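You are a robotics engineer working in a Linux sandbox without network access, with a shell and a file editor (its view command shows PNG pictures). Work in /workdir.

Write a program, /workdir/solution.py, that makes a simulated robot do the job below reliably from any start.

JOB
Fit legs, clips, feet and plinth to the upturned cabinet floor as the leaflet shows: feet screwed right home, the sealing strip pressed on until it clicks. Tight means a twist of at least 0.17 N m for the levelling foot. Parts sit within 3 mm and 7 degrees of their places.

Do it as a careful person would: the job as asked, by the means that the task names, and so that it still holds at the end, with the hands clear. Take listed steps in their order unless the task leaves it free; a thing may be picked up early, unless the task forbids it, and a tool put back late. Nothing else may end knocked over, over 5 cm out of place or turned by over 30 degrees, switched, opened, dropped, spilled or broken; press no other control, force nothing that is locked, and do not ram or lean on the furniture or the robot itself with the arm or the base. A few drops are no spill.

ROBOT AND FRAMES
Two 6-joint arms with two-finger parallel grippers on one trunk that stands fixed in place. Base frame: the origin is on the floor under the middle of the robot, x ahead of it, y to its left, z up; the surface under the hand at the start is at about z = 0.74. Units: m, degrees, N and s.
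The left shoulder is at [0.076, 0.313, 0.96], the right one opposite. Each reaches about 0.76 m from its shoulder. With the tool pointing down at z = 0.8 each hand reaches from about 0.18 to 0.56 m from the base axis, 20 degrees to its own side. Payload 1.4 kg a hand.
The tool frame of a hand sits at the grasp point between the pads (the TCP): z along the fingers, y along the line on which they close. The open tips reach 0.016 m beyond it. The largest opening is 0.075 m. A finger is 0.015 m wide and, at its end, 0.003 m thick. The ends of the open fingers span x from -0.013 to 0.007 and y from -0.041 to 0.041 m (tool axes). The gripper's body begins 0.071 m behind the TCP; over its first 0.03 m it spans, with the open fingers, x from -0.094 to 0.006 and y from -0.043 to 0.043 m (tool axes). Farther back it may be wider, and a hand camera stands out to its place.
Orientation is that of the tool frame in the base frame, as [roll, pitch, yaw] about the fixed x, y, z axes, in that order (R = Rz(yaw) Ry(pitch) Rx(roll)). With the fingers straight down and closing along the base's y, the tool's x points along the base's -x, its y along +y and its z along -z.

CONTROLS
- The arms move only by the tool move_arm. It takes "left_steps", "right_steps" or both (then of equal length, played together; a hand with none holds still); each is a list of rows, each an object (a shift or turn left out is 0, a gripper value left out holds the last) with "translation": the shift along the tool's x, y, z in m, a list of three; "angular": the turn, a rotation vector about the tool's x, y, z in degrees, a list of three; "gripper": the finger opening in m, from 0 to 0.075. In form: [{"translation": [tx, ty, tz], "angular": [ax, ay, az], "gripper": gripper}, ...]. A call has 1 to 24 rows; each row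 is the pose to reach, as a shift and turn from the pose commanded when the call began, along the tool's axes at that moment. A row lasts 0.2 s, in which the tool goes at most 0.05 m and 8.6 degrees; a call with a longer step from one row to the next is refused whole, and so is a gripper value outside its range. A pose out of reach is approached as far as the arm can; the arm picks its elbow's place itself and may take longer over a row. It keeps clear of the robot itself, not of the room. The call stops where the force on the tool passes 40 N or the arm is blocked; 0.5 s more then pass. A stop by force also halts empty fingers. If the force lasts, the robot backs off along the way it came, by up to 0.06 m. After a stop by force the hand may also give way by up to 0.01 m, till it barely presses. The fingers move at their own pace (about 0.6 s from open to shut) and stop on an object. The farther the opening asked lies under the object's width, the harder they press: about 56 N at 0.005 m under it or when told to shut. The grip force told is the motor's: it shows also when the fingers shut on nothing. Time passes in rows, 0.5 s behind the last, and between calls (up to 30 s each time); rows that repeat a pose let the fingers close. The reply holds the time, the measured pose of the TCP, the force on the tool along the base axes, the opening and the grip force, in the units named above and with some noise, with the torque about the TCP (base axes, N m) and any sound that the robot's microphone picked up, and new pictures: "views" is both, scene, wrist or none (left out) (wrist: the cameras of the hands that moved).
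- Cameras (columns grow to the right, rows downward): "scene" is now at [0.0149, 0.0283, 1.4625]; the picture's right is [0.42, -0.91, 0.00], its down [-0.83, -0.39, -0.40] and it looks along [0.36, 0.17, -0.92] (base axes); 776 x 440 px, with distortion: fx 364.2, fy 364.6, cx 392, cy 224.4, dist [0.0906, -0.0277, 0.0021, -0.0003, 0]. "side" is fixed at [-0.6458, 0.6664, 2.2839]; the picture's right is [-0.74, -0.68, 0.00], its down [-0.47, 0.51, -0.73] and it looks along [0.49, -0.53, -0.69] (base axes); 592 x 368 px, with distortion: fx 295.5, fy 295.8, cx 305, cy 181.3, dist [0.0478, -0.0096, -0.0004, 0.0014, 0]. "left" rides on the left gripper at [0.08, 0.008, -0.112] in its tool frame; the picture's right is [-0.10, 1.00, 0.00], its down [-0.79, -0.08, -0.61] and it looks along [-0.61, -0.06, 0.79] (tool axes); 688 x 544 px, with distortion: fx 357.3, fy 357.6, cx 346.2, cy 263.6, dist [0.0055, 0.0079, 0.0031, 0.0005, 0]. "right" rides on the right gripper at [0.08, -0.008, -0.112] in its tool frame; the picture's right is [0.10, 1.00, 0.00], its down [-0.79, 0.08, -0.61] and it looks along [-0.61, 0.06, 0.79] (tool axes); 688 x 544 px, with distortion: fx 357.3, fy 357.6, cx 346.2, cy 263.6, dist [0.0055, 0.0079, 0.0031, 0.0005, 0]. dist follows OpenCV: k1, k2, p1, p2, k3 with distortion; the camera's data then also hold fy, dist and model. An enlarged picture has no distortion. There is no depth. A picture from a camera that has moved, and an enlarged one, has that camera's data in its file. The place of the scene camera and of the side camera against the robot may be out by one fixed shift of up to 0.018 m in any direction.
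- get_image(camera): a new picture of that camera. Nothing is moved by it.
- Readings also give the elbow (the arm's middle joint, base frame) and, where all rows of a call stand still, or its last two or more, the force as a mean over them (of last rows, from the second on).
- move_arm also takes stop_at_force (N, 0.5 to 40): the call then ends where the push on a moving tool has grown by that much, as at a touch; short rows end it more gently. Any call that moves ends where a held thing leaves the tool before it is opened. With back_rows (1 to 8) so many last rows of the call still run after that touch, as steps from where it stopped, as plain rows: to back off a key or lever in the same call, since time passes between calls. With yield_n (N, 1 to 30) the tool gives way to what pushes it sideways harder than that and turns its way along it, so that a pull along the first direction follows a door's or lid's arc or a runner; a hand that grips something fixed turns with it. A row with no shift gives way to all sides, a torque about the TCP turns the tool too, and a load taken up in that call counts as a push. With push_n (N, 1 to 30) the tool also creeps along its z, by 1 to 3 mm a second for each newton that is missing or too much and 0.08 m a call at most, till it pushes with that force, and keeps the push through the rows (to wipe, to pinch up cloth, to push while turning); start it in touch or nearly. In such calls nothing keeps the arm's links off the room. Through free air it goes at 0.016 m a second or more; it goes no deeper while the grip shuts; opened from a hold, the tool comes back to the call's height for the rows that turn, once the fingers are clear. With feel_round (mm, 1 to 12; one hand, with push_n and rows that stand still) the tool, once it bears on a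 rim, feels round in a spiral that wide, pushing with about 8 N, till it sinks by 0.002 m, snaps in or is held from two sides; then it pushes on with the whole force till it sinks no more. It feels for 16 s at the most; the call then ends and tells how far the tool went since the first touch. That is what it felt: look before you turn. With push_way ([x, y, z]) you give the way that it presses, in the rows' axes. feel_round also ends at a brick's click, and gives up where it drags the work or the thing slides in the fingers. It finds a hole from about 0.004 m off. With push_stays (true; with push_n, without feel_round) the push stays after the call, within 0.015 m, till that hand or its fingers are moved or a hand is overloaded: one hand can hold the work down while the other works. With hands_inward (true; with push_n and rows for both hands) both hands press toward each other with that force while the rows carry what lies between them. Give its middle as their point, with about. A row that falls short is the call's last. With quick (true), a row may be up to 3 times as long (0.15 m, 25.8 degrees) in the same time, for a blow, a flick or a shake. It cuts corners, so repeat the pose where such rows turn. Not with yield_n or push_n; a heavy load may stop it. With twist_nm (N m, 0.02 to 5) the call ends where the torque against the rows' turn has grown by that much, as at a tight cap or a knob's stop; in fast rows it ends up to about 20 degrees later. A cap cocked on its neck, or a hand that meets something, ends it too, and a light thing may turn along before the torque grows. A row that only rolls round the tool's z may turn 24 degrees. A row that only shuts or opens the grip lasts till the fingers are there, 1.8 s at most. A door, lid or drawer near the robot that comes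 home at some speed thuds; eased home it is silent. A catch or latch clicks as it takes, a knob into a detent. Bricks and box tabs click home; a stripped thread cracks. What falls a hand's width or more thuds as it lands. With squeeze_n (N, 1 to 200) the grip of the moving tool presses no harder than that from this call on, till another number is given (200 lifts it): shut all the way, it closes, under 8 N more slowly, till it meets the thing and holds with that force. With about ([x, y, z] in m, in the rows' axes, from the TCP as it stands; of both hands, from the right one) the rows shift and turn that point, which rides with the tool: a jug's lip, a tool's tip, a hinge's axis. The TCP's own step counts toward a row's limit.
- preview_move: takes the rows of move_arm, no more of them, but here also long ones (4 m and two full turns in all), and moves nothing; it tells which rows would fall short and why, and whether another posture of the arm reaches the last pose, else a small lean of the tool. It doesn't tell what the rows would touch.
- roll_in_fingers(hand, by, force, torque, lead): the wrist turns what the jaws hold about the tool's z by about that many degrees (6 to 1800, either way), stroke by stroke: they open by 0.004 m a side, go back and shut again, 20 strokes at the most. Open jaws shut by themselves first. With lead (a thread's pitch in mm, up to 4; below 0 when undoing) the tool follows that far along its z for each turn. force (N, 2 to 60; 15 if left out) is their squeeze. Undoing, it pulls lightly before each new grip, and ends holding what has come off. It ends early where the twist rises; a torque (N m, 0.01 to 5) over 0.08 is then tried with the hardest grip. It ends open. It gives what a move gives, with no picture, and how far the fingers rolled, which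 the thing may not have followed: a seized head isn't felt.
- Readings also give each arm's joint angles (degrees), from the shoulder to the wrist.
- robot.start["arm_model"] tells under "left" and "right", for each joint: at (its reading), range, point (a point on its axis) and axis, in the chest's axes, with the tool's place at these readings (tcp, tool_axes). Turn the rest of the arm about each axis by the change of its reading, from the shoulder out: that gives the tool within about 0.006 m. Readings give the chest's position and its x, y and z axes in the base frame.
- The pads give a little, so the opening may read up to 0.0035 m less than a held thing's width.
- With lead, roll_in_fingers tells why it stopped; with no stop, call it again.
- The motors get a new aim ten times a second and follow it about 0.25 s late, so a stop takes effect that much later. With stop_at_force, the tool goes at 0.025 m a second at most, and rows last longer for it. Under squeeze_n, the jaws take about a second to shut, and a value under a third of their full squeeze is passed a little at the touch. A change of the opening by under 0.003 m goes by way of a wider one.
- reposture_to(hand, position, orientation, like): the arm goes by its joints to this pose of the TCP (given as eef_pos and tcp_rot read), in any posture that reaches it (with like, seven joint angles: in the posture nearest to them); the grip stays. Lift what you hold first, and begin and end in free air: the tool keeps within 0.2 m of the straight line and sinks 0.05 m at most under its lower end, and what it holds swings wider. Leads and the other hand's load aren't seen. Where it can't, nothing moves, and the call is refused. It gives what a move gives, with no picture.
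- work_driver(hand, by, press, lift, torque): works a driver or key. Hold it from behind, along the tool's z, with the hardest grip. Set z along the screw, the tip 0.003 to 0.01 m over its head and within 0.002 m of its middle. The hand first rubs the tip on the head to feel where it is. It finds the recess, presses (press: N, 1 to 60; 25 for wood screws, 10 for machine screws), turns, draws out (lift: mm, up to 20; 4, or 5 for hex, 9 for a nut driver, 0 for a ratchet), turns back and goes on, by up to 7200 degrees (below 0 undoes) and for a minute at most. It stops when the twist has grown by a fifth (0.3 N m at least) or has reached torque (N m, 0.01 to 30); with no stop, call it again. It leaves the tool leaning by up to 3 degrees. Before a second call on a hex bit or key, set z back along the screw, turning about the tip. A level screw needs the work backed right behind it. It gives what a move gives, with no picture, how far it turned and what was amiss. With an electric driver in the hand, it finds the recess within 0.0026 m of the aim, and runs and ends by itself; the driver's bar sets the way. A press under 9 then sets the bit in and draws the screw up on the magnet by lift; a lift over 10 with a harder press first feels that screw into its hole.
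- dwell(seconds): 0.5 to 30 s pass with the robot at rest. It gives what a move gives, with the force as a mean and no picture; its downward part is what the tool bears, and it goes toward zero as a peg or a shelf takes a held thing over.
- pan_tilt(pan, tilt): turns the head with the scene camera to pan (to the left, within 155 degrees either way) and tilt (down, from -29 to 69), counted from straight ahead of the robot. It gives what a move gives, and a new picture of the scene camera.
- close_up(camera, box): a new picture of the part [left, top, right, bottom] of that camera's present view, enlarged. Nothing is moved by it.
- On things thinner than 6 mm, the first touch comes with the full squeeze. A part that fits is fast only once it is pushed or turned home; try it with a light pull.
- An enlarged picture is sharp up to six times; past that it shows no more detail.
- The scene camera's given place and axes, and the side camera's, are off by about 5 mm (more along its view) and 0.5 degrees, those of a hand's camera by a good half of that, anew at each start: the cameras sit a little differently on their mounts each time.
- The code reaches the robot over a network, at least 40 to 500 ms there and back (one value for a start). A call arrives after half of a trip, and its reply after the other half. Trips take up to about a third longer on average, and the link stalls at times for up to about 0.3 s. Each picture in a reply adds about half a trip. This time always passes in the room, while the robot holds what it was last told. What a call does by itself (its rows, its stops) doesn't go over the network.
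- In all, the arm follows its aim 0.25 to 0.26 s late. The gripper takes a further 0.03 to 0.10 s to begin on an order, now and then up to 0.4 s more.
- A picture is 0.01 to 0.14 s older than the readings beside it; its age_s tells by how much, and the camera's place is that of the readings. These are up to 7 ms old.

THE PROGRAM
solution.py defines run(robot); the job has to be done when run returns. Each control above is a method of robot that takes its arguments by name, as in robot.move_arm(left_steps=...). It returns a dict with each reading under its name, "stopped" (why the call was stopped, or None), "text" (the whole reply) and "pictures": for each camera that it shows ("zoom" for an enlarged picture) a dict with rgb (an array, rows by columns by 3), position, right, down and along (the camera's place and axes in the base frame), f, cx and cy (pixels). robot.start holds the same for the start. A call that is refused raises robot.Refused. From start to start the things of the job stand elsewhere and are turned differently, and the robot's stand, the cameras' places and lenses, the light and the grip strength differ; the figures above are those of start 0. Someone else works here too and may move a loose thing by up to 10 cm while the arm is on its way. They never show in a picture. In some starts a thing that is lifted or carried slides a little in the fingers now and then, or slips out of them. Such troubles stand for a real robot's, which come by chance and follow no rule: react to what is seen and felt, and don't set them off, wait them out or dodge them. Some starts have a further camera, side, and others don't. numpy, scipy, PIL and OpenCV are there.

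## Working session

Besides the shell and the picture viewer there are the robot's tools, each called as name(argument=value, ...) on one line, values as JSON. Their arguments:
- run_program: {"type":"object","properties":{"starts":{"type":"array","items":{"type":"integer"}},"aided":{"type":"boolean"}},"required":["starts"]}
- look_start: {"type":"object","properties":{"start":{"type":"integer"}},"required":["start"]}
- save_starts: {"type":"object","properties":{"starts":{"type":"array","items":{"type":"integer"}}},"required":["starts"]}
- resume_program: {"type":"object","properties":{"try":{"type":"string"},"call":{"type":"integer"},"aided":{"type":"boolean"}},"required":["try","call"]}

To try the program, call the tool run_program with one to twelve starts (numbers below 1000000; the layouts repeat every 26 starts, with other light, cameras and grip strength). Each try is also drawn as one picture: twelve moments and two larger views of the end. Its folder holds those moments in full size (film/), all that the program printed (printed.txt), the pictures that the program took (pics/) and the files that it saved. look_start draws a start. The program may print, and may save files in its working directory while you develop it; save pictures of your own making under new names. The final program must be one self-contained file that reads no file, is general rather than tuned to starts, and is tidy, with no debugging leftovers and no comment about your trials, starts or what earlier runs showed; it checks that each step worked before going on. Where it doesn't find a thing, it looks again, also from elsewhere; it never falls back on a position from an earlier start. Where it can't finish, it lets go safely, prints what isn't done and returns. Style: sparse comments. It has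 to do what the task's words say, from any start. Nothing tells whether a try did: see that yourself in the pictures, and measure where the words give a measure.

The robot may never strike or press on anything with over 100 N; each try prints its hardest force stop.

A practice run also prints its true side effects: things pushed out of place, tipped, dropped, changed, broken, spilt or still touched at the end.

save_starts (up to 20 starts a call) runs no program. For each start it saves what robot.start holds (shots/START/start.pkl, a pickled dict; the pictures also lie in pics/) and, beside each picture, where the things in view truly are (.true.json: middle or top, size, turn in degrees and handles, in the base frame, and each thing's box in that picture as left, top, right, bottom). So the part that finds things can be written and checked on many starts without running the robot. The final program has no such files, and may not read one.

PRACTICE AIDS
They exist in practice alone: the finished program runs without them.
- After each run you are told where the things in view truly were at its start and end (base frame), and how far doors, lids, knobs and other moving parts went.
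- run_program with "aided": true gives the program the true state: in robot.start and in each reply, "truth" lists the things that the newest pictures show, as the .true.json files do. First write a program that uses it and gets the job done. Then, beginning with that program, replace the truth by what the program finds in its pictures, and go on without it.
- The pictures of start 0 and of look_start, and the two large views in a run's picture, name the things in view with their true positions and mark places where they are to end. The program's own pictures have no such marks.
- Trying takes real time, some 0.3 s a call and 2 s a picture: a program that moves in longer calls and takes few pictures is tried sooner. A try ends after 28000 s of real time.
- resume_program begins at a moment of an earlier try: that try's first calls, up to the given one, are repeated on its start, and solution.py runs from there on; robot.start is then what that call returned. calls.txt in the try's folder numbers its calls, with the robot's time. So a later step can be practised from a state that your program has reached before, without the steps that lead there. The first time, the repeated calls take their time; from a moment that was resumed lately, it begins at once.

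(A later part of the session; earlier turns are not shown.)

```bash
cd /workdir && ls -la . src exp tools && cat build.sh && wc src/*.py && cat src/geo.py src/shape.py src/arm.py
```

```text
.:
total 108
drwxr-xr-x 10 agent agent  4096 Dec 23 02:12 .
drwxr-xr-x 22 root  root   4096 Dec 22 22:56 ..
-rwxr-xr-x  1 agent agent   258 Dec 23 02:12 build.sh
drwxr-xr-x  2 agent agent  4096 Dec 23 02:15 exp
drwxr-xr-x  2 agent agent  4096 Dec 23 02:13 out
drwxr-xr-x  2 agent agent  4096 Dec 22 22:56 pics
drwxr-xr-x 43 agent agent  4096 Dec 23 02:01 runs
drwxr-xr-x 28 agent agent  4096 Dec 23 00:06 shots
-rw-r--r--  1 agent agent 63655 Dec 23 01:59 solution.py
drwxr-xr-x  2 agent agent  4096 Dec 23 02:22 src
drwxr-xr-x  3 agent agent  4096 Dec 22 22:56 start0
drwxr-xr-x  2 agent agent  4096 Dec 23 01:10 tools

exp:
total 192
drwxr-xr-x  2 agent agent  4096 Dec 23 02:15 .
drwxr-xr-x 10 agent agent  4096 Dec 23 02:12 ..
-rw-r--r--  1 agent agent   176 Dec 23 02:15 all.sh
-rw-r--r--  1 agent agent  4130 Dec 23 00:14 base0.py
-rw-r--r--  1 agent agent   627 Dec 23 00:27 cal1.py
-rw-r--r--  1 agent agent  2564 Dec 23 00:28 cal2.py
-rw-r--r--  1 agent agent  1902 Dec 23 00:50 dev.py
-rw-r--r--  1 agent agent  1074 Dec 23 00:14 e1.py
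-rw-r--r--  1 agent agent  1371 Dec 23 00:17 e2.py
-rw-r--r--  1 agent agent  3026 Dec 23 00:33 e3.py
-rw-r--r--  1 agent agent  1779 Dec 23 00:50 e4.py
-rw-r--r--  1 agent agent  1251 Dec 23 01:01 e5.py
-rw-r--r--  1 agent agent  8356 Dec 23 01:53 e6.py
-rw-r--r--  1 agent agent  2043 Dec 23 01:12 e7.py
-rw-r--r--  1 agent agent 11062 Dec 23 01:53 e8.py
-rw-r--r--  1 agent agent  2702 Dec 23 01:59 e9.py
-rw-r--r--  1 agent agent  1546 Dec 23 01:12 ek1.py
-rw-r--r--  1 agent agent   410 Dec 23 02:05 fd0.py
-rw-r--r--  1 agent agent  1647 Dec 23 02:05 fd1.py
-rw-r--r--  1 agent agent  3881 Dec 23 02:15 fd2.py
-rw-r--r--  1 agent agent   614 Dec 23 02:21 fd3.py
-rw-r--r--  1 agent agent  3150 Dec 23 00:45 fing.py
-rw-r--r--  1 agent agent  2742 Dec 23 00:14 kin0.py
-rw-r--r--  1 agent agent  1238 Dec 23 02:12 lib.py
-rw-r--r--  1 agent agent   478 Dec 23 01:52 off.py
-rw-r--r--  1 agent agent   864 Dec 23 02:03 replay.py
-rw-r--r--  1 agent agent  2296 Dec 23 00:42 sh1.py
-rw-r--r--  1 agent agent  6032 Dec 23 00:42 shapes0.py
-rw-r--r--  1 agent agent  1327 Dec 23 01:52 t1.py
-rw-r--r--  1 agent agent   496 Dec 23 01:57 t2.py
-rw-r--r--  1 agent agent  1146 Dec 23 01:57 t3.py
-rw-r--r--  1 agent agent   969 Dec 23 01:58 t4.py
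-rw-r--r--  1 agent agent   411 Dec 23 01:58 t5.py
-rw-r--r--  1 agent agent   399 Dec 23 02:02 t6.py
-rw-r--r--  1 agent agent  1000 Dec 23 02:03 t7.py
-rw-r--r--  1 agent agent   433 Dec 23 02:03 t8.py
-rw-r--r--  1 agent agent  1311 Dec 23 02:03 t9.py
-rw-r--r--  1 agent agent  2791 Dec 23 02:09 tn1.py
-rw-r--r--  1 agent agent  2261 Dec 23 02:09 tn2.py
-rw-r--r--  1 agent agent  2409 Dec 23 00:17 util0.py
-rw-r--r--  1 agent agent   189 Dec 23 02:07 v1.py
-rw-r--r--  1 agent agent   203 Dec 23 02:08 v2.py

src:
total 100
drwxr-xr-x  2 agent agent  4096 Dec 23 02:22 .
drwxr-xr-x 10 agent agent  4096 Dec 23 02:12 ..
-rw-r--r--  1 agent agent 14491 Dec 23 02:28 arm.py
-rw-r--r--  1 agent agent 14788 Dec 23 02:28 find.py
-rw-r--r--  1 agent agent  2638 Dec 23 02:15 geo.py
-rw-r--r--  1 agent agent  4142 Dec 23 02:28 parts.py
-rw-r--r--  1 agent agent 12206 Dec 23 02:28 plan.py
-rw-r--r--  1 agent agent  7864 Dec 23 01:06 shape.py
-rw-r--r--  1 agent agent 15331 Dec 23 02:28 vision.py
-rw-r--r--  1 agent agent 12159 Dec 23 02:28 world.py

tools:
total 28
drwxr-xr-x  2 agent agent 4096 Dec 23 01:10 .
drwxr-xr-x 10 agent agent 4096 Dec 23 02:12 ..
-rw-r--r--  1 agent agent  683 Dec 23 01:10 dj.py
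-rw-r--r--  1 agent agent  696 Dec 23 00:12 lay.py
-rw-r--r--  1 agent agent  638 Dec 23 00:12 lay2.py
-rw-r--r--  1 agent agent 1547 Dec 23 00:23 rect.py
-rw-r--r--  1 agent agent  708 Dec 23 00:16 sheet.py
#!/bin/bash
cd /workdir; cat src/geo.py src/shape.py src/vision.py src/parts.py src/arm.py $(ls src/plan.py src/find.py src/world.py src/job.py 2>/dev/null) "$@" > solution.py; python3 -c "import ast;ast.parse(open('solution.py').read())"; wc -l solution.py
  288  1778 14491 src/arm.py
  264  1848 14788 src/find.py
  115   326  2638 src/geo.py
  124   580  4142 src/parts.py
  212  1654 12206 src/plan.py
  171   974  7864 src/shape.py
  281  1877 15331 src/vision.py
  228  1295 12159 src/world.py
 1683 10332 83619 total
import functools
import itertools
import math

import cv2
import numpy as np
from scipy.spatial import ConvexHull
from scipy.spatial.transform import Rotation

cv2.setNumThreads(1)

MM = 0.001
UP = np.array([0.0, 0.0, 1.0])


# ---------------------------------------------------------------- geometry

def unit(v):
    v = np.asarray(v, float)
    return v / (np.linalg.norm(v, axis=-1, keepdims=True) + 1e-12)


def rot(vector):
    return cv2.Rodrigues(np.array(vector, float))[0]


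def rot_vector(R):
    return Rotation.from_matrix(R).as_rotvec()


def rx(degrees):
    return rot([math.radians(degrees), 0, 0])


def ry(degrees):
    return rot([0, math.radians(degrees), 0])


def rz(degrees):
    return rot([0, 0, math.radians(degrees)])


def pose(R=None, p=(0, 0, 0)):
    T = np.eye(4)
    if R is not None:
        T[:3, :3] = R
    T[:3, 3] = p
    return T


def at(x=0.0, y=0.0, z=0.0):
    return pose(None, (x * MM, y * MM, z * MM))


def inv(T):
    return pose(T[:3, :3].T, -T[:3, :3].T @ T[:3, 3])


def apply(T, points):
    return np.asarray(points) @ T[:3, :3].T + T[:3, 3]


def carried(poses, points):
    return points @ np.swapaxes(poses[..., :3, :3], -1, -2) + poses[..., None, :3, 3]


def shifted(T, shift):
    return pose(T[:3, :3], T[:3, 3] + shift)


def twist(A, B):
    """Turn and shift from pose A to pose B, in A's axes."""
    D = inv(A) @ B
    return np.concatenate([rot_vector(D[:3, :3]), D[:3, 3]])


def twisted(T, step):
    return T @ pose(rot(step[:3]), step[3:])


def gap(A, B):
    """Distance (m) and angle (degrees) between two poses."""
    step = twist(A, B)
    return float(np.linalg.norm(step[3:])), math.degrees(np.linalg.norm(step[:3]))


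def blend(A, B, share):
    return twisted(A, share * twist(A, B))


def angle(a, b):
    return math.degrees(math.acos(np.clip(unit(a) @ unit(b), -1, 1)))


def heading(v):
    return math.degrees(math.atan2(v[1], v[0]))


def align(a, b):
    """The least turn that takes direction a to direction b."""
    return rot(unit(np.cross(a, b)) * math.radians(angle(a, b)))


def weights(turn, shift):
    """Information matrix for spreads in degrees and mm, one or three of each."""
    spread = np.concatenate([np.radians(np.broadcast_to(turn, 3)), np.broadcast_to(shift, 3) * MM])
    return np.diag(spread ** -2.0)



def spreads(turn, shift, T=np.eye(4)):
    """Covariance, in the axes of pose T, of a turn and a shift with these spreads along the outer axes."""
    R = T[:3, :3].T
    carry = np.block([[R, np.zeros((3, 3))], [R @ np.cross(np.eye(3), T[:3, 3]).T, R]])
    return carry @ np.linalg.inv(weights(turn, shift)) @ carry.T

# ---------------------------------------------------------------- shapes

FACES = 18
BLACK, WHITE, BLUE, WOOD, BROWN, ORANGE, GREY, PALE, STEEL, ROBOT, TABLE, UNKNOWN = range(12)


class Shape:
    """Convex solids, given in mm, and the edges by which they are found in pictures."""

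    def __init__(self, spacing=4.0):
        self.spacing = spacing
        self.solids, self.lines, self.barrels = [], [], []

    def solid(self, material, corners):
        self.solids.append((material, np.asarray(corners, float) * MM))

    def line(self, a, b):
        a, b = np.asarray(a, float), np.asarray(b, float)
        count = int(np.clip(np.linalg.norm(b - a) / self.spacing + 0.37, 1, 30))
        for share in (np.arange(count) + 0.75) / (count + 0.5):
            self.lines.append(np.concatenate([(a + share * (b - a)) * MM, unit(b - a)]))

    def outline(self, x, y, z):
        corners = np.array(list(itertools.product(x, y, z)), float)
        for i, j in itertools.combinations(range(8), 2):
            if i ^ j in (1, 2, 4):
                self.line(corners[i], corners[j])

    def block(self, material, x, y, z):
        self.solid(material, list(itertools.product(x, y, z)))

    def box(self, material, x, y, z):
        self.block(material, x, y, z)
        self.outline(x, y, z)

    def square(self, material, side, z, cx=0.0, cy=0.0):
        self.box(material, (cx - side / 2, cx + side / 2), (cy - side / 2, cy + side / 2), z)

    def chamfer(self, material, sides, z):
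        rings = [[(x * side / 2, y * side / 2, h) for x, y in ((-1, -1), (1, -1), (1, 1), (-1, 1))]
                 for side, h in zip(sides, z)]
        self.solid(material, rings[0] + rings[1])
        for i in range(4):
            self.line(rings[1][i - 1], rings[1][i])

    def collar(self, material, outer, inner, z, cx=0.0, cy=0.0):
        a, b = outer / 2, inner / 2
        for s in (-1, 1):
            self.block(material, (cx + s * b, cx + s * a), (cy - a, cy + a), z)
            self.block(material, (cx - b, cx + b), (cy + s * b, cy + s * a), z)
        for h in (a, b):
            self.outline((cx - h, cx + h), (cy - h, cy + h), z)

    def circle(self, diameter, z):
        count = int(diameter * math.pi / self.spacing + 0.37)
        for t in np.arange(count) * 2 * math.pi / count:
            c, s = math.cos(t), math.sin(t)
            self.lines.append(np.array([c * diameter / 2 * MM, s * diameter / 2 * MM, z * MM, -s, c, 0]))

    def cylinder(self, material, diameter, z):
        r = diameter / 2 * 1.01
        self.solid(material, [(r * math.cos(t), r * math.sin(t), h)
                              for t in np.arange(16) * math.pi / 8 for h in z])
        for h in z:
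            self.circle(diameter, h)
        count = max(1, int((z[1] - z[0]) / self.spacing * 1.5))
        for share in (np.arange(count) + 0.5) / count:
            self.barrels += [(side * diameter / 2 * MM, (z[0] + share * (z[1] - z[0])) * MM) for side in (-1, 1)]

    def done(self):
        self.planes = np.zeros((len(self.solids), FACES, 4))
        self.planes[:, :, 3] = -1.0
        for planes, (_, corners) in zip(self.planes, self.solids):
            faces = ConvexHull(corners).equations
            faces = faces[np.unique(faces.round(5) + 0.0, axis=0, return_index=True)[1]]
            planes[:len(faces)] = faces
        self.materials = np.array([material for material, _ in self.solids])
        self.centres = np.array([(c.min(0) + c.max(0)) / 2 for _, c in self.solids])
        self.radii = np.array([np.linalg.norm(np.ptp(c, axis=0)) / 2 for _, c in self.solids])
        self.corners = np.concatenate([c for _, c in self.solids])
        self.middle = (self.corners.min(0) + self.corners.max(0)) / 2
        self.radius = np.linalg.norm(self.corners - self.middle, axis=1).max()
        self.lines = np.array(self.lines).reshape(-1, 6)
        self.barrels = np.array(self.barrels).reshape(-1, 2)
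        return self

    def edges(self, eye):
        """Points and directions of the edges, with the contours seen from the eye."""
        if not len(self.barrels):
            return self.lines
        r, z = self.barrels.T
        t = math.atan2(eye[1], eye[0]) + np.sign(r) * np.arccos(np.minimum(abs(r) / (math.hypot(*eye[:2]) + 1e-9), 1))
        contour = np.stack([abs(r) * np.cos(t), abs(r) * np.sin(t), z, 0 * z, 0 * z, 0 * z + 1], 1)
        return np.concatenate([self.lines, contour])


class Frame:
    """A pose that rides on its parent; a fit pulls it toward its prior by its weight."""

    def __init__(self, local, parent=None, shape=None, name=''):
        self.local, self.parent, self.shape, self.name = local, parent, shape, name
        self.spread = spreads(10, 20)
        self.expect()

    @property
    def pose(self):
        return self.local if self.parent is None else self.parent.pose @ self.local

    @property
    def middle(self):
        return apply(self.pose, self.shape.middle)

    def put(self, T, parent=None):
        self.parent = parent
        self.local = T if parent is None else inv(parent.pose) @ T

    def expect(self, spread=None):
        self.spread = self.spread if spread is None else spread
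        self.prior, self.weight = self.local, np.linalg.inv(self.spread)

    def doubt(self, turn, shift):
        self.spread = self.spread + spreads(turn, shift)

    def rides(self, other):
        return self is other or (self.parent is not None and self.parent.rides(other))


class Solids:
    """The solids of some bodies as they stand now, for rays and distances."""

    def __init__(self, bodies):
        planes, centres = [], []
        for body in bodies:
            T = body.pose
            planes.append(body.shape.planes @ inv(T))
            centres.append(apply(T, body.shape.centres))
        self.planes, self.centres = np.concatenate(planes), np.concatenate(centres)
        self.radii = np.concatenate([b.shape.radii for b in bodies])
        self.materials = np.concatenate([b.shape.materials for b in bodies] + [[UNKNOWN]])
        self.owner = np.concatenate([[i] * len(b.shape.radii) for i, b in enumerate(bodies)] + [[-1]])

    def cast(self, eye, rays):
        """Distance, solid and face normal where each unit ray first hits."""
        toward = self.centres - eye
        reach = np.sqrt(np.maximum((toward ** 2).sum(1) - self.radii ** 2, 0))
        ray, solid = np.nonzero(rays @ toward.T >= np.where(reach > 0, reach, -9))
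        height = (self.planes[:, :, :3] @ eye + self.planes[:, :, 3])[solid]
        slope = (self.planes[solid, :, :3] @ rays[ray][:, :, None])[:, :, 0] + 1e-12
        t = -height / slope
        enter = np.where(slope < 0, t, -np.inf)
        face, first = enter.argmax(1), enter.max(1)
        hit = np.flatnonzero((first < np.where(slope > 0, t, np.inf).min(1)) & (first > 0))
        hit = hit[np.argsort(-first[hit])]
        depth, which, normal = np.full(len(rays), 9.0), np.full(len(rays), -1), np.zeros((len(rays), 3))
        depth[ray[hit]], which[ray[hit]] = first[hit], solid[hit]
        normal[ray[hit]] = self.planes[solid[hit], face[hit], :3]
        return depth, which, normal

    def distance(self, points, limit):
        """A lower bound of each point's distance from the solids, capped at limit."""
        out = np.full(len(points), limit)
        low, high = points.min(0), points.max(0)
        near = np.linalg.norm(np.clip(self.centres, low, high) - self.centres, axis=1) < self.radii + limit
        for planes, centre, radius in zip(self.planes[near], self.centres[near], self.radii[near]):
            some = np.flatnonzero(((points - centre) ** 2).sum(1) < (radius + limit) ** 2)
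            if len(some):
                planes = planes[planes[:, :3].any(1)]
                out[some] = np.minimum(out[some], (planes[:, :3] @ points[some].T + planes[:, 3:]).max(0))
        return out



# ---------------------------------------------------------------- the arms

SIDE = {'left': -1.0, 'right': 1.0}
LOW = np.radians([-140, -88, 14, -88, -88, -118])
HIGH = np.radians([140, 118, 175, 88, 88, 118])
UPPER, FORE, BEND, WRIST = 0.264, 0.25224, math.radians(13.76), 0.074
TOOL = np.array([0.0439, 0.0, 0.166])
OPEN = 0.075
SLACK = np.radians([0.04, 0.15, 0.12, 0.45, 0.35, 0.55])
STIFFNESS = np.array([350, 350, 450, 33, 33, 33])

# What an arm's readings may be out by: the lean and place of its base, each joint's zero, its give
# under weight and its play, the camera's seat, and a remainder that changes as the arm moves.
LEAN, PLACE, ZERO, GIVE, PLAY, SEAT, REST = (slice(*s) for s in (
    (0, 2), (2, 5), (5, 11), (11, 17), (17, 23), (23, 29), (29, 35)))
ERRORS, DOUBT = np.zeros(35), np.zeros(35)
ERRORS[GIVE], ERRORS[PLAY] = np.radians([0, 0.03, 0.05, 0.5, 0.4, 0.1]), math.radians(-0.06)
DOUBT[LEAN], DOUBT[PLACE], DOUBT[ZERO] = math.radians(0.8), 0.012, np.radians([1.2, 1, 1, 2.2, 2, 2])
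DOUBT[GIVE], DOUBT[PLAY] = np.radians([0.01, 0.04, 0.08, 0.35, 0.3, 0.2]), math.radians(0.05)
DOUBT[SEAT], DOUBT[REST] = np.diag(spreads(0.3, (1.6, 1.6, 3.2))) ** 0.5, np.diag(spreads(0.12, 0.5)) ** 0.5


def root(hand):
    return np.array([0.06, -0.3 * SIDE[hand], 0.96])


def chain(hand, g):
    """The tool's pose, and the axis and a point of each joint, for one or many sets of joint angles."""
    turn, lift, elbow, wrist, yaw, roll = np.moveaxis(np.asarray(g)[..., None], -2, 0)
    out = np.concatenate([np.cos(turn), np.sin(turn), 0 * turn], -1)
    across = np.concatenate([-np.sin(turn), np.cos(turn), 0 * turn], -1)
    links = [np.sin(t) * out + np.cos(t) * UP for t in (lift, lift + elbow - BEND, lift + elbow + wrist)]
    points = [root(hand) + 0 * out]
    for link in (0.02 * out, UPPER * links[0], FORE * links[1], WRIST * links[2], 0 * out):
        points.append(points[-1] + link)
    x = np.cross(across, links[2])
    y, z = np.cos(yaw) * across + np.sin(yaw) * links[2], np.cos(yaw) * links[2] - np.sin(yaw) * across
    T = np.zeros(out.shape[:-1] + (4, 4))
    T[..., :3, :3] = np.stack([np.cos(roll) * x + np.sin(roll) * y, np.cos(roll) * y - np.sin(roll) * x, z], -1)
    T[..., :3, 3], T[..., 3, 3] = points[5] + T[..., :3, :3] @ TOOL, 1
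    return T, np.stack([UP + 0 * out, across, across, across, x, z], -2), np.stack(points, -2)


def inverse(hand, T):
    """Joint angles for one or many tool poses, and how many degrees they keep from their limits."""
    R = T[..., :3, :3]
    w = T[..., :3, 3] - R @ TOOL - root(hand)
    turn = np.arctan2(w[..., 1], w[..., 0])
    c, s = np.cos(turn)[..., None], np.sin(turn)[..., None]
    out, across = R[..., 0, :] * c + R[..., 1, :] * s, R[..., 1, :] * c - R[..., 0, :] * s
    pitch = np.arctan2(out[..., 2], R[..., 2, 2]) % (2 * math.pi)
    pitch = np.where(pitch > 5.3, pitch - 2 * math.pi, pitch)
    r, h = np.hypot(w[..., 0], w[..., 1]) - 0.02 - WRIST * np.sin(pitch), w[..., 2] - WRIST * np.cos(pitch)
    cosine = (r * r + h * h - UPPER ** 2 - FORE ** 2) / (2 * UPPER * FORE)
    bend = np.arccos(np.clip(cosine, -1, 1))
    lift = np.arctan2(r, h) - np.arctan2(FORE * np.sin(bend), UPPER + FORE * np.cos(bend))
    g = np.stack([turn, lift, bend + BEND, pitch - lift - bend - BEND,
                  -np.arcsin(np.clip(across[..., 2], -1, 1)), np.arctan2(across[..., 0], across[..., 1])], -1)
    room = np.degrees(np.minimum(g - LOW, HIGH - g))
    room[..., 2] = np.minimum(room[..., 2], 200 * (1 - cosine) - 4)
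    room[..., 0] = np.minimum(room[..., 0], 500 * (np.hypot(w[..., 0], w[..., 1]) - 0.09))
    return g, room.min(-1)


def jacobian(axes, points, p):
    """Turn and shift at point p for each joint, in the base's axes."""
    return np.concatenate([axes, np.cross(axes, p - points)], 1).T


def weight_torques(hand, g):
    T, axes, points = chain(hand, g)
    masses = [(1.3, points[1:3].mean(0)), (1.0, points[2:4].mean(0)), (0.5, points[3:5].mean(0)),
              (0.9, points[5] + T[:3, :3] @ [0.005, 0, 0.05])]
    return sum(-9.8 * mass * jacobian(axes, points, p)[5] * (np.arange(6) <= i + 1 + (i == 3))
               for i, (mass, p) in enumerate(masses))


def read_pose(reply, hand):
    turn = Rotation.from_euler('xyz', reply[hand + '_tcp_rot'], degrees=True)
    return pose(turn.as_matrix(), reply[hand + '_eef_pos'])


class Trouble(Exception):
    """A step did not go as it should."""


class Stopped(Trouble):
    """The robot ended a move early."""


class Arm:
    """One arm. Poses are true ones: its pictures teach it what its readings are out by."""

    def __init__(self, robot, hand):
        self.robot, self.hand = robot, hand
        self.errors, self.spread = ERRORS.copy(), np.diag(DOUBT ** 2)
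        self.mount = inv(read_pose(robot.start, hand)) @ camera_pose(robot.start['pictures'][hand])
        self.camera = Frame(np.eye(4))
        self.tool = Frame(inv(self.mount), self.camera, HAND)
        self.fingers = [Frame(np.eye(4), self.tool, finger_shape(side)) for side in (-1, 1)]
        self.links = [Frame(np.eye(4), None, block_shape(ROBOT, ((-half, half), (-half, half), (-back, length))))
                      for half, back, length in ((55, 70, 310), (48, 45, 285), (45, 35, 110))]
        self.bodies = [self.tool] + self.fingers + self.links
        self.load, self.exit, self.heard = None, None, ''
        self.way, self.lead, self.trim, self.adrift = np.zeros(6), np.zeros(6), np.zeros(6), True
        self.g = self.goal = self.sent = self.seen_at = inverse(hand, read_pose(robot.start, hand))[0]
        self.read(robot.start)

    def read(self, reply):
        g = inverse(self.hand, read_pose(reply, self.hand))[0]
        lag, moved = self.sent - g, g - self.g
        self.way = np.where(abs(moved) > 0.003, np.sign(np.where(abs(lag) > 0.002, lag, moved)), self.way)
        self.g, self.reply, self.picture = g, reply, reply.get('pictures', {}).get(self.hand)
        self.width, self.grip_force = reply[self.hand + '_width'], reply[self.hand + '_grasp_force']
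        self.force, self.moment = (np.array(reply[self.hand + key]) for key in ('_ft_force', '_moment'))
        self.place_hand()

    def place_hand(self):
        mount = twisted(self.mount, self.errors[SEAT])
        self.camera.local, self.tool.local = self.truly(self.g, self.way) @ mount, inv(mount)
        for side, finger in zip((-1, 1), self.fingers):
            finger.local = at(0, side * self.width / 2 / MM)
        _, axes, points = chain(self.hand, self.g + self.errors[ZERO])
        for link, a, b in zip(self.links, points[1:], points[2:]):
            link.local = self.base @ pose(np.stack([np.cross(axes[1], unit(b - a)), axes[1], unit(b - a)], 1), a)

    @property
    def pose(self):
        return self.tool.pose

    @property
    def base(self):
        return pose(rot([*self.errors[LEAN], 0]), root(self.hand) + self.errors[PLACE]) @ pose(None, -root(self.hand))

    def excess(self, g, way):
        return self.errors[ZERO] + self.errors[GIVE] * weight_torques(self.hand, g) + self.errors[PLAY] * way

    def truly(self, g, way=0):
        return twisted(self.base @ chain(self.hand, g + self.excess(g, way))[0], self.errors[REST])

    def roughly(self, T):
        """Joint readings for many true poses, and their room, leaving out the small errors."""
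        g, room = inverse(self.hand, inv(self.base) @ T)
        g = g - self.errors[ZERO]
        return g, np.minimum(room, np.degrees(np.minimum(g - LOW, HIGH - g).min(-1)))

    def solve(self, T, way=0):
        true = inverse(self.hand, inv(self.base) @ T @ inv(twisted(np.eye(4), self.errors[REST])))[0]
        return true - self.excess(true - self.errors[ZERO], way)

    def sensitivity(self):
        """How the camera's pose, in its own axes, goes with the errors."""
        C = inv(self.base) @ self.camera.pose
        _, axes, points = chain(self.hand, self.g + self.excess(self.g, self.way))
        own = np.kron(np.eye(2), C[:3, :3].T)
        joints = own @ jacobian(axes, points, C[:3, 3])
        T = inv(self.base) @ self.pose
        return np.hstack([own @ jacobian(np.eye(3)[:2], root(self.hand), C[:3, 3]), own[:, 3:], joints,
                          joints * weight_torques(self.hand, self.g), joints * self.way, np.eye(6),
                          own @ jacobian(T[:3, :3].T, T[:3, 3], C[:3, 3]), own[:, 3:] @ T[:3, :3]])

    def expect_camera(self):
        kept = math.exp(-0.03 - np.linalg.norm(self.g - self.seen_at) / 0.5)
        self.errors[REST] *= kept
        self.spread[REST] *= kept
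        self.spread[:, REST] *= kept
        self.spread[REST, REST] += np.diag((1 - kept ** 2) * DOUBT[REST] ** 2)
        self.seen_at = self.g
        self.place_hand()
        J = self.sensitivity()
        self.camera.expect(J @ self.spread @ J.T)
        self.gain = self.spread @ J.T @ self.camera.weight

    def learn(self):
        """Takes the camera's fitted pose into the errors."""
        fitted, gain, before = self.camera.local, self.gain, self.camera.weight
        news = np.linalg.inv(self.camera.spread) - before
        news = news @ np.linalg.inv(np.eye(6) + spreads(0.06, 0.2) @ news)
        self.spread = self.spread - gain @ (np.linalg.inv(before) - np.linalg.inv(before + news)) @ gain.T
        self.spread = (self.spread + self.spread.T) / 2
        for _ in range(3):
            self.place_hand()
            self.errors = self.errors + gain @ twist(self.camera.local, fitted)
        self.place_hand()

    def send(self, aims, grip=None, pace=1.0, **options):
        """Moves through the joint aims, at a share of the full pace."""
        rows, last = [], self.sent
        for aim in aims:
            count = 1
            while True:
                steps = last + np.arange(count + 1)[:, None] / count * (aim - last)
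                poses = chain(self.hand, steps)[0]
                load = max(max(d / 0.047, a / 8.2) for d, a in map(gap, poses, poses[1:])) / pace
                if load <= 1:
                    break
                count = max(count + 1, int(count * load))
            rows += zip(steps[1:], poses[1:])
            last = aim
        while rows:
            start = chain(self.hand, self.sent)[0]
            steps = []
            for g, T in rows[:24]:
                step = twist(start, T)
                if np.linalg.norm(step[:3]) > 2.6:
                    break
                steps.append({'translation': step[3:].tolist(), 'angular': np.degrees(step[:3]).tolist()})
                if grip is not None:
                    steps[-1]['gripper'] = float(np.clip(grip, 0, OPEN))
                self.sent = g
            rows = rows[len(steps):]
            asked = {key: value for key, value in options.items() if key != 'views' or not rows}
            self.read(self.robot.move_arm(**{self.hand + '_steps': steps}, **asked))
            self.heard += self.reply['text'].lower()
            short = 'out of reach' in self.reply['text'] or gap(*chain(self.hand, [self.g, self.sent])[0])[0] > 0.035
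            if self.reply['stopped'] or short:
                self.sent = self.goal = self.g
                self.trim, self.adrift = np.zeros(6), True
                raise Stopped(f"the {self.hand} arm stopped: {self.reply['stopped'] or 'out of reach'}")
            if self.load is not None and self.width < 0.006:
                raise Trouble(f'the {NAME[self.load.shape]} slipped out of the hand')

    def anchor(self):
        """Makes the robot's commanded pose a known one again. Needs free air."""
        T = chain(self.hand, self.g)[0]
        angles = Rotation.from_matrix(T[:3, :3]).as_euler('xyz', degrees=True)
        try:
            reply = self.robot.reposture_to(hand=self.hand, position=T[:3, 3].tolist(), orientation=angles.tolist(),
                                            like=self.reply[self.hand + '_joint angles'])
        except self.robot.Refused:
            return
        self.sent = self.goal = self.g
        self.trim, self.adrift = np.zeros(6), False
        self.read(reply)

    def aims(self, goals):
        """Joint aims for these joint goals, led by what the joints' friction holds back."""
        aims, turned = [], self.goal
        for g in goals:
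            moving = abs(g - turned) > 0.0026
            self.lead = np.where(moving, np.sign(g - turned), self.lead)
            turned = np.where(moving | (self.lead * (g - turned) > 0), g, turned)
            aims.append(g + self.lead * (SLACK - self.errors[PLAY]) + self.trim)
        self.goal = turned
        return aims

    def follow(self, poses, grip=None, rest=1, **options):
        aims = self.aims([self.solve(T) for T in poses])
        self.send(aims + aims[-1:] * rest, grip, **options)

    def line(self, T, step=0.012, **options):
        start = self.truly(self.goal)
        distance, turn = gap(start, T)
        count = int(max(distance / step, turn / (step * 250))) + 1
        self.follow([blend(start, T, (i + 1) / count) for i in range(count)], **options)

    def correct(self, T, point, share=0.75):
        """Trims the three big joints by the miss of a point of the tool. Returns the miss."""
        spot = apply(self.pose, point)
        miss = apply(T, point) - spot
        J = jacobian(*chain(self.hand, self.g)[1:], spot)[3:, :3]
        self.trim[:3] = np.clip(self.trim[:3] + share * np.linalg.solve(J.T @ J + 0.001 * np.eye(3), J.T @ miss),
                                -0.02, 0.02)
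        return miss

    def press(self, T, force, point=(0, 0, 0), **options):
        """Holds the pose while a point of the tool pushes with this force on what stops it."""
        aim = self.aims([self.solve(T)])[0]
        give = jacobian(*chain(self.hand, aim)[1:], apply(T, point))[3:].T @ force / STIFFNESS
        self.send([aim + give * share for share in (0.3, 0.6, 0.85, 1, 1)], **options)

    def grip(self, width, **options):
        self.send([self.sent] * 2, width, **options)

    def settle(self, T, point=(0, 0, 0), within=0.0006):
        """Works a point of the tool to its place in free air."""
        for _ in range(4):
            miss = apply(T, point) - apply(self.pose, point)
            if np.linalg.norm(miss * [1, 1, 0.5]) < within:
                break
            self.correct(T, point)
            self.follow([T])

    def hold(self, part, grasp):
        part.parent, part.local, self.load = self.tool, inv(grasp), part
        part.spread = spreads((1.5, 4, 1.5), (2.5, 1, 2.5), part.local)
```

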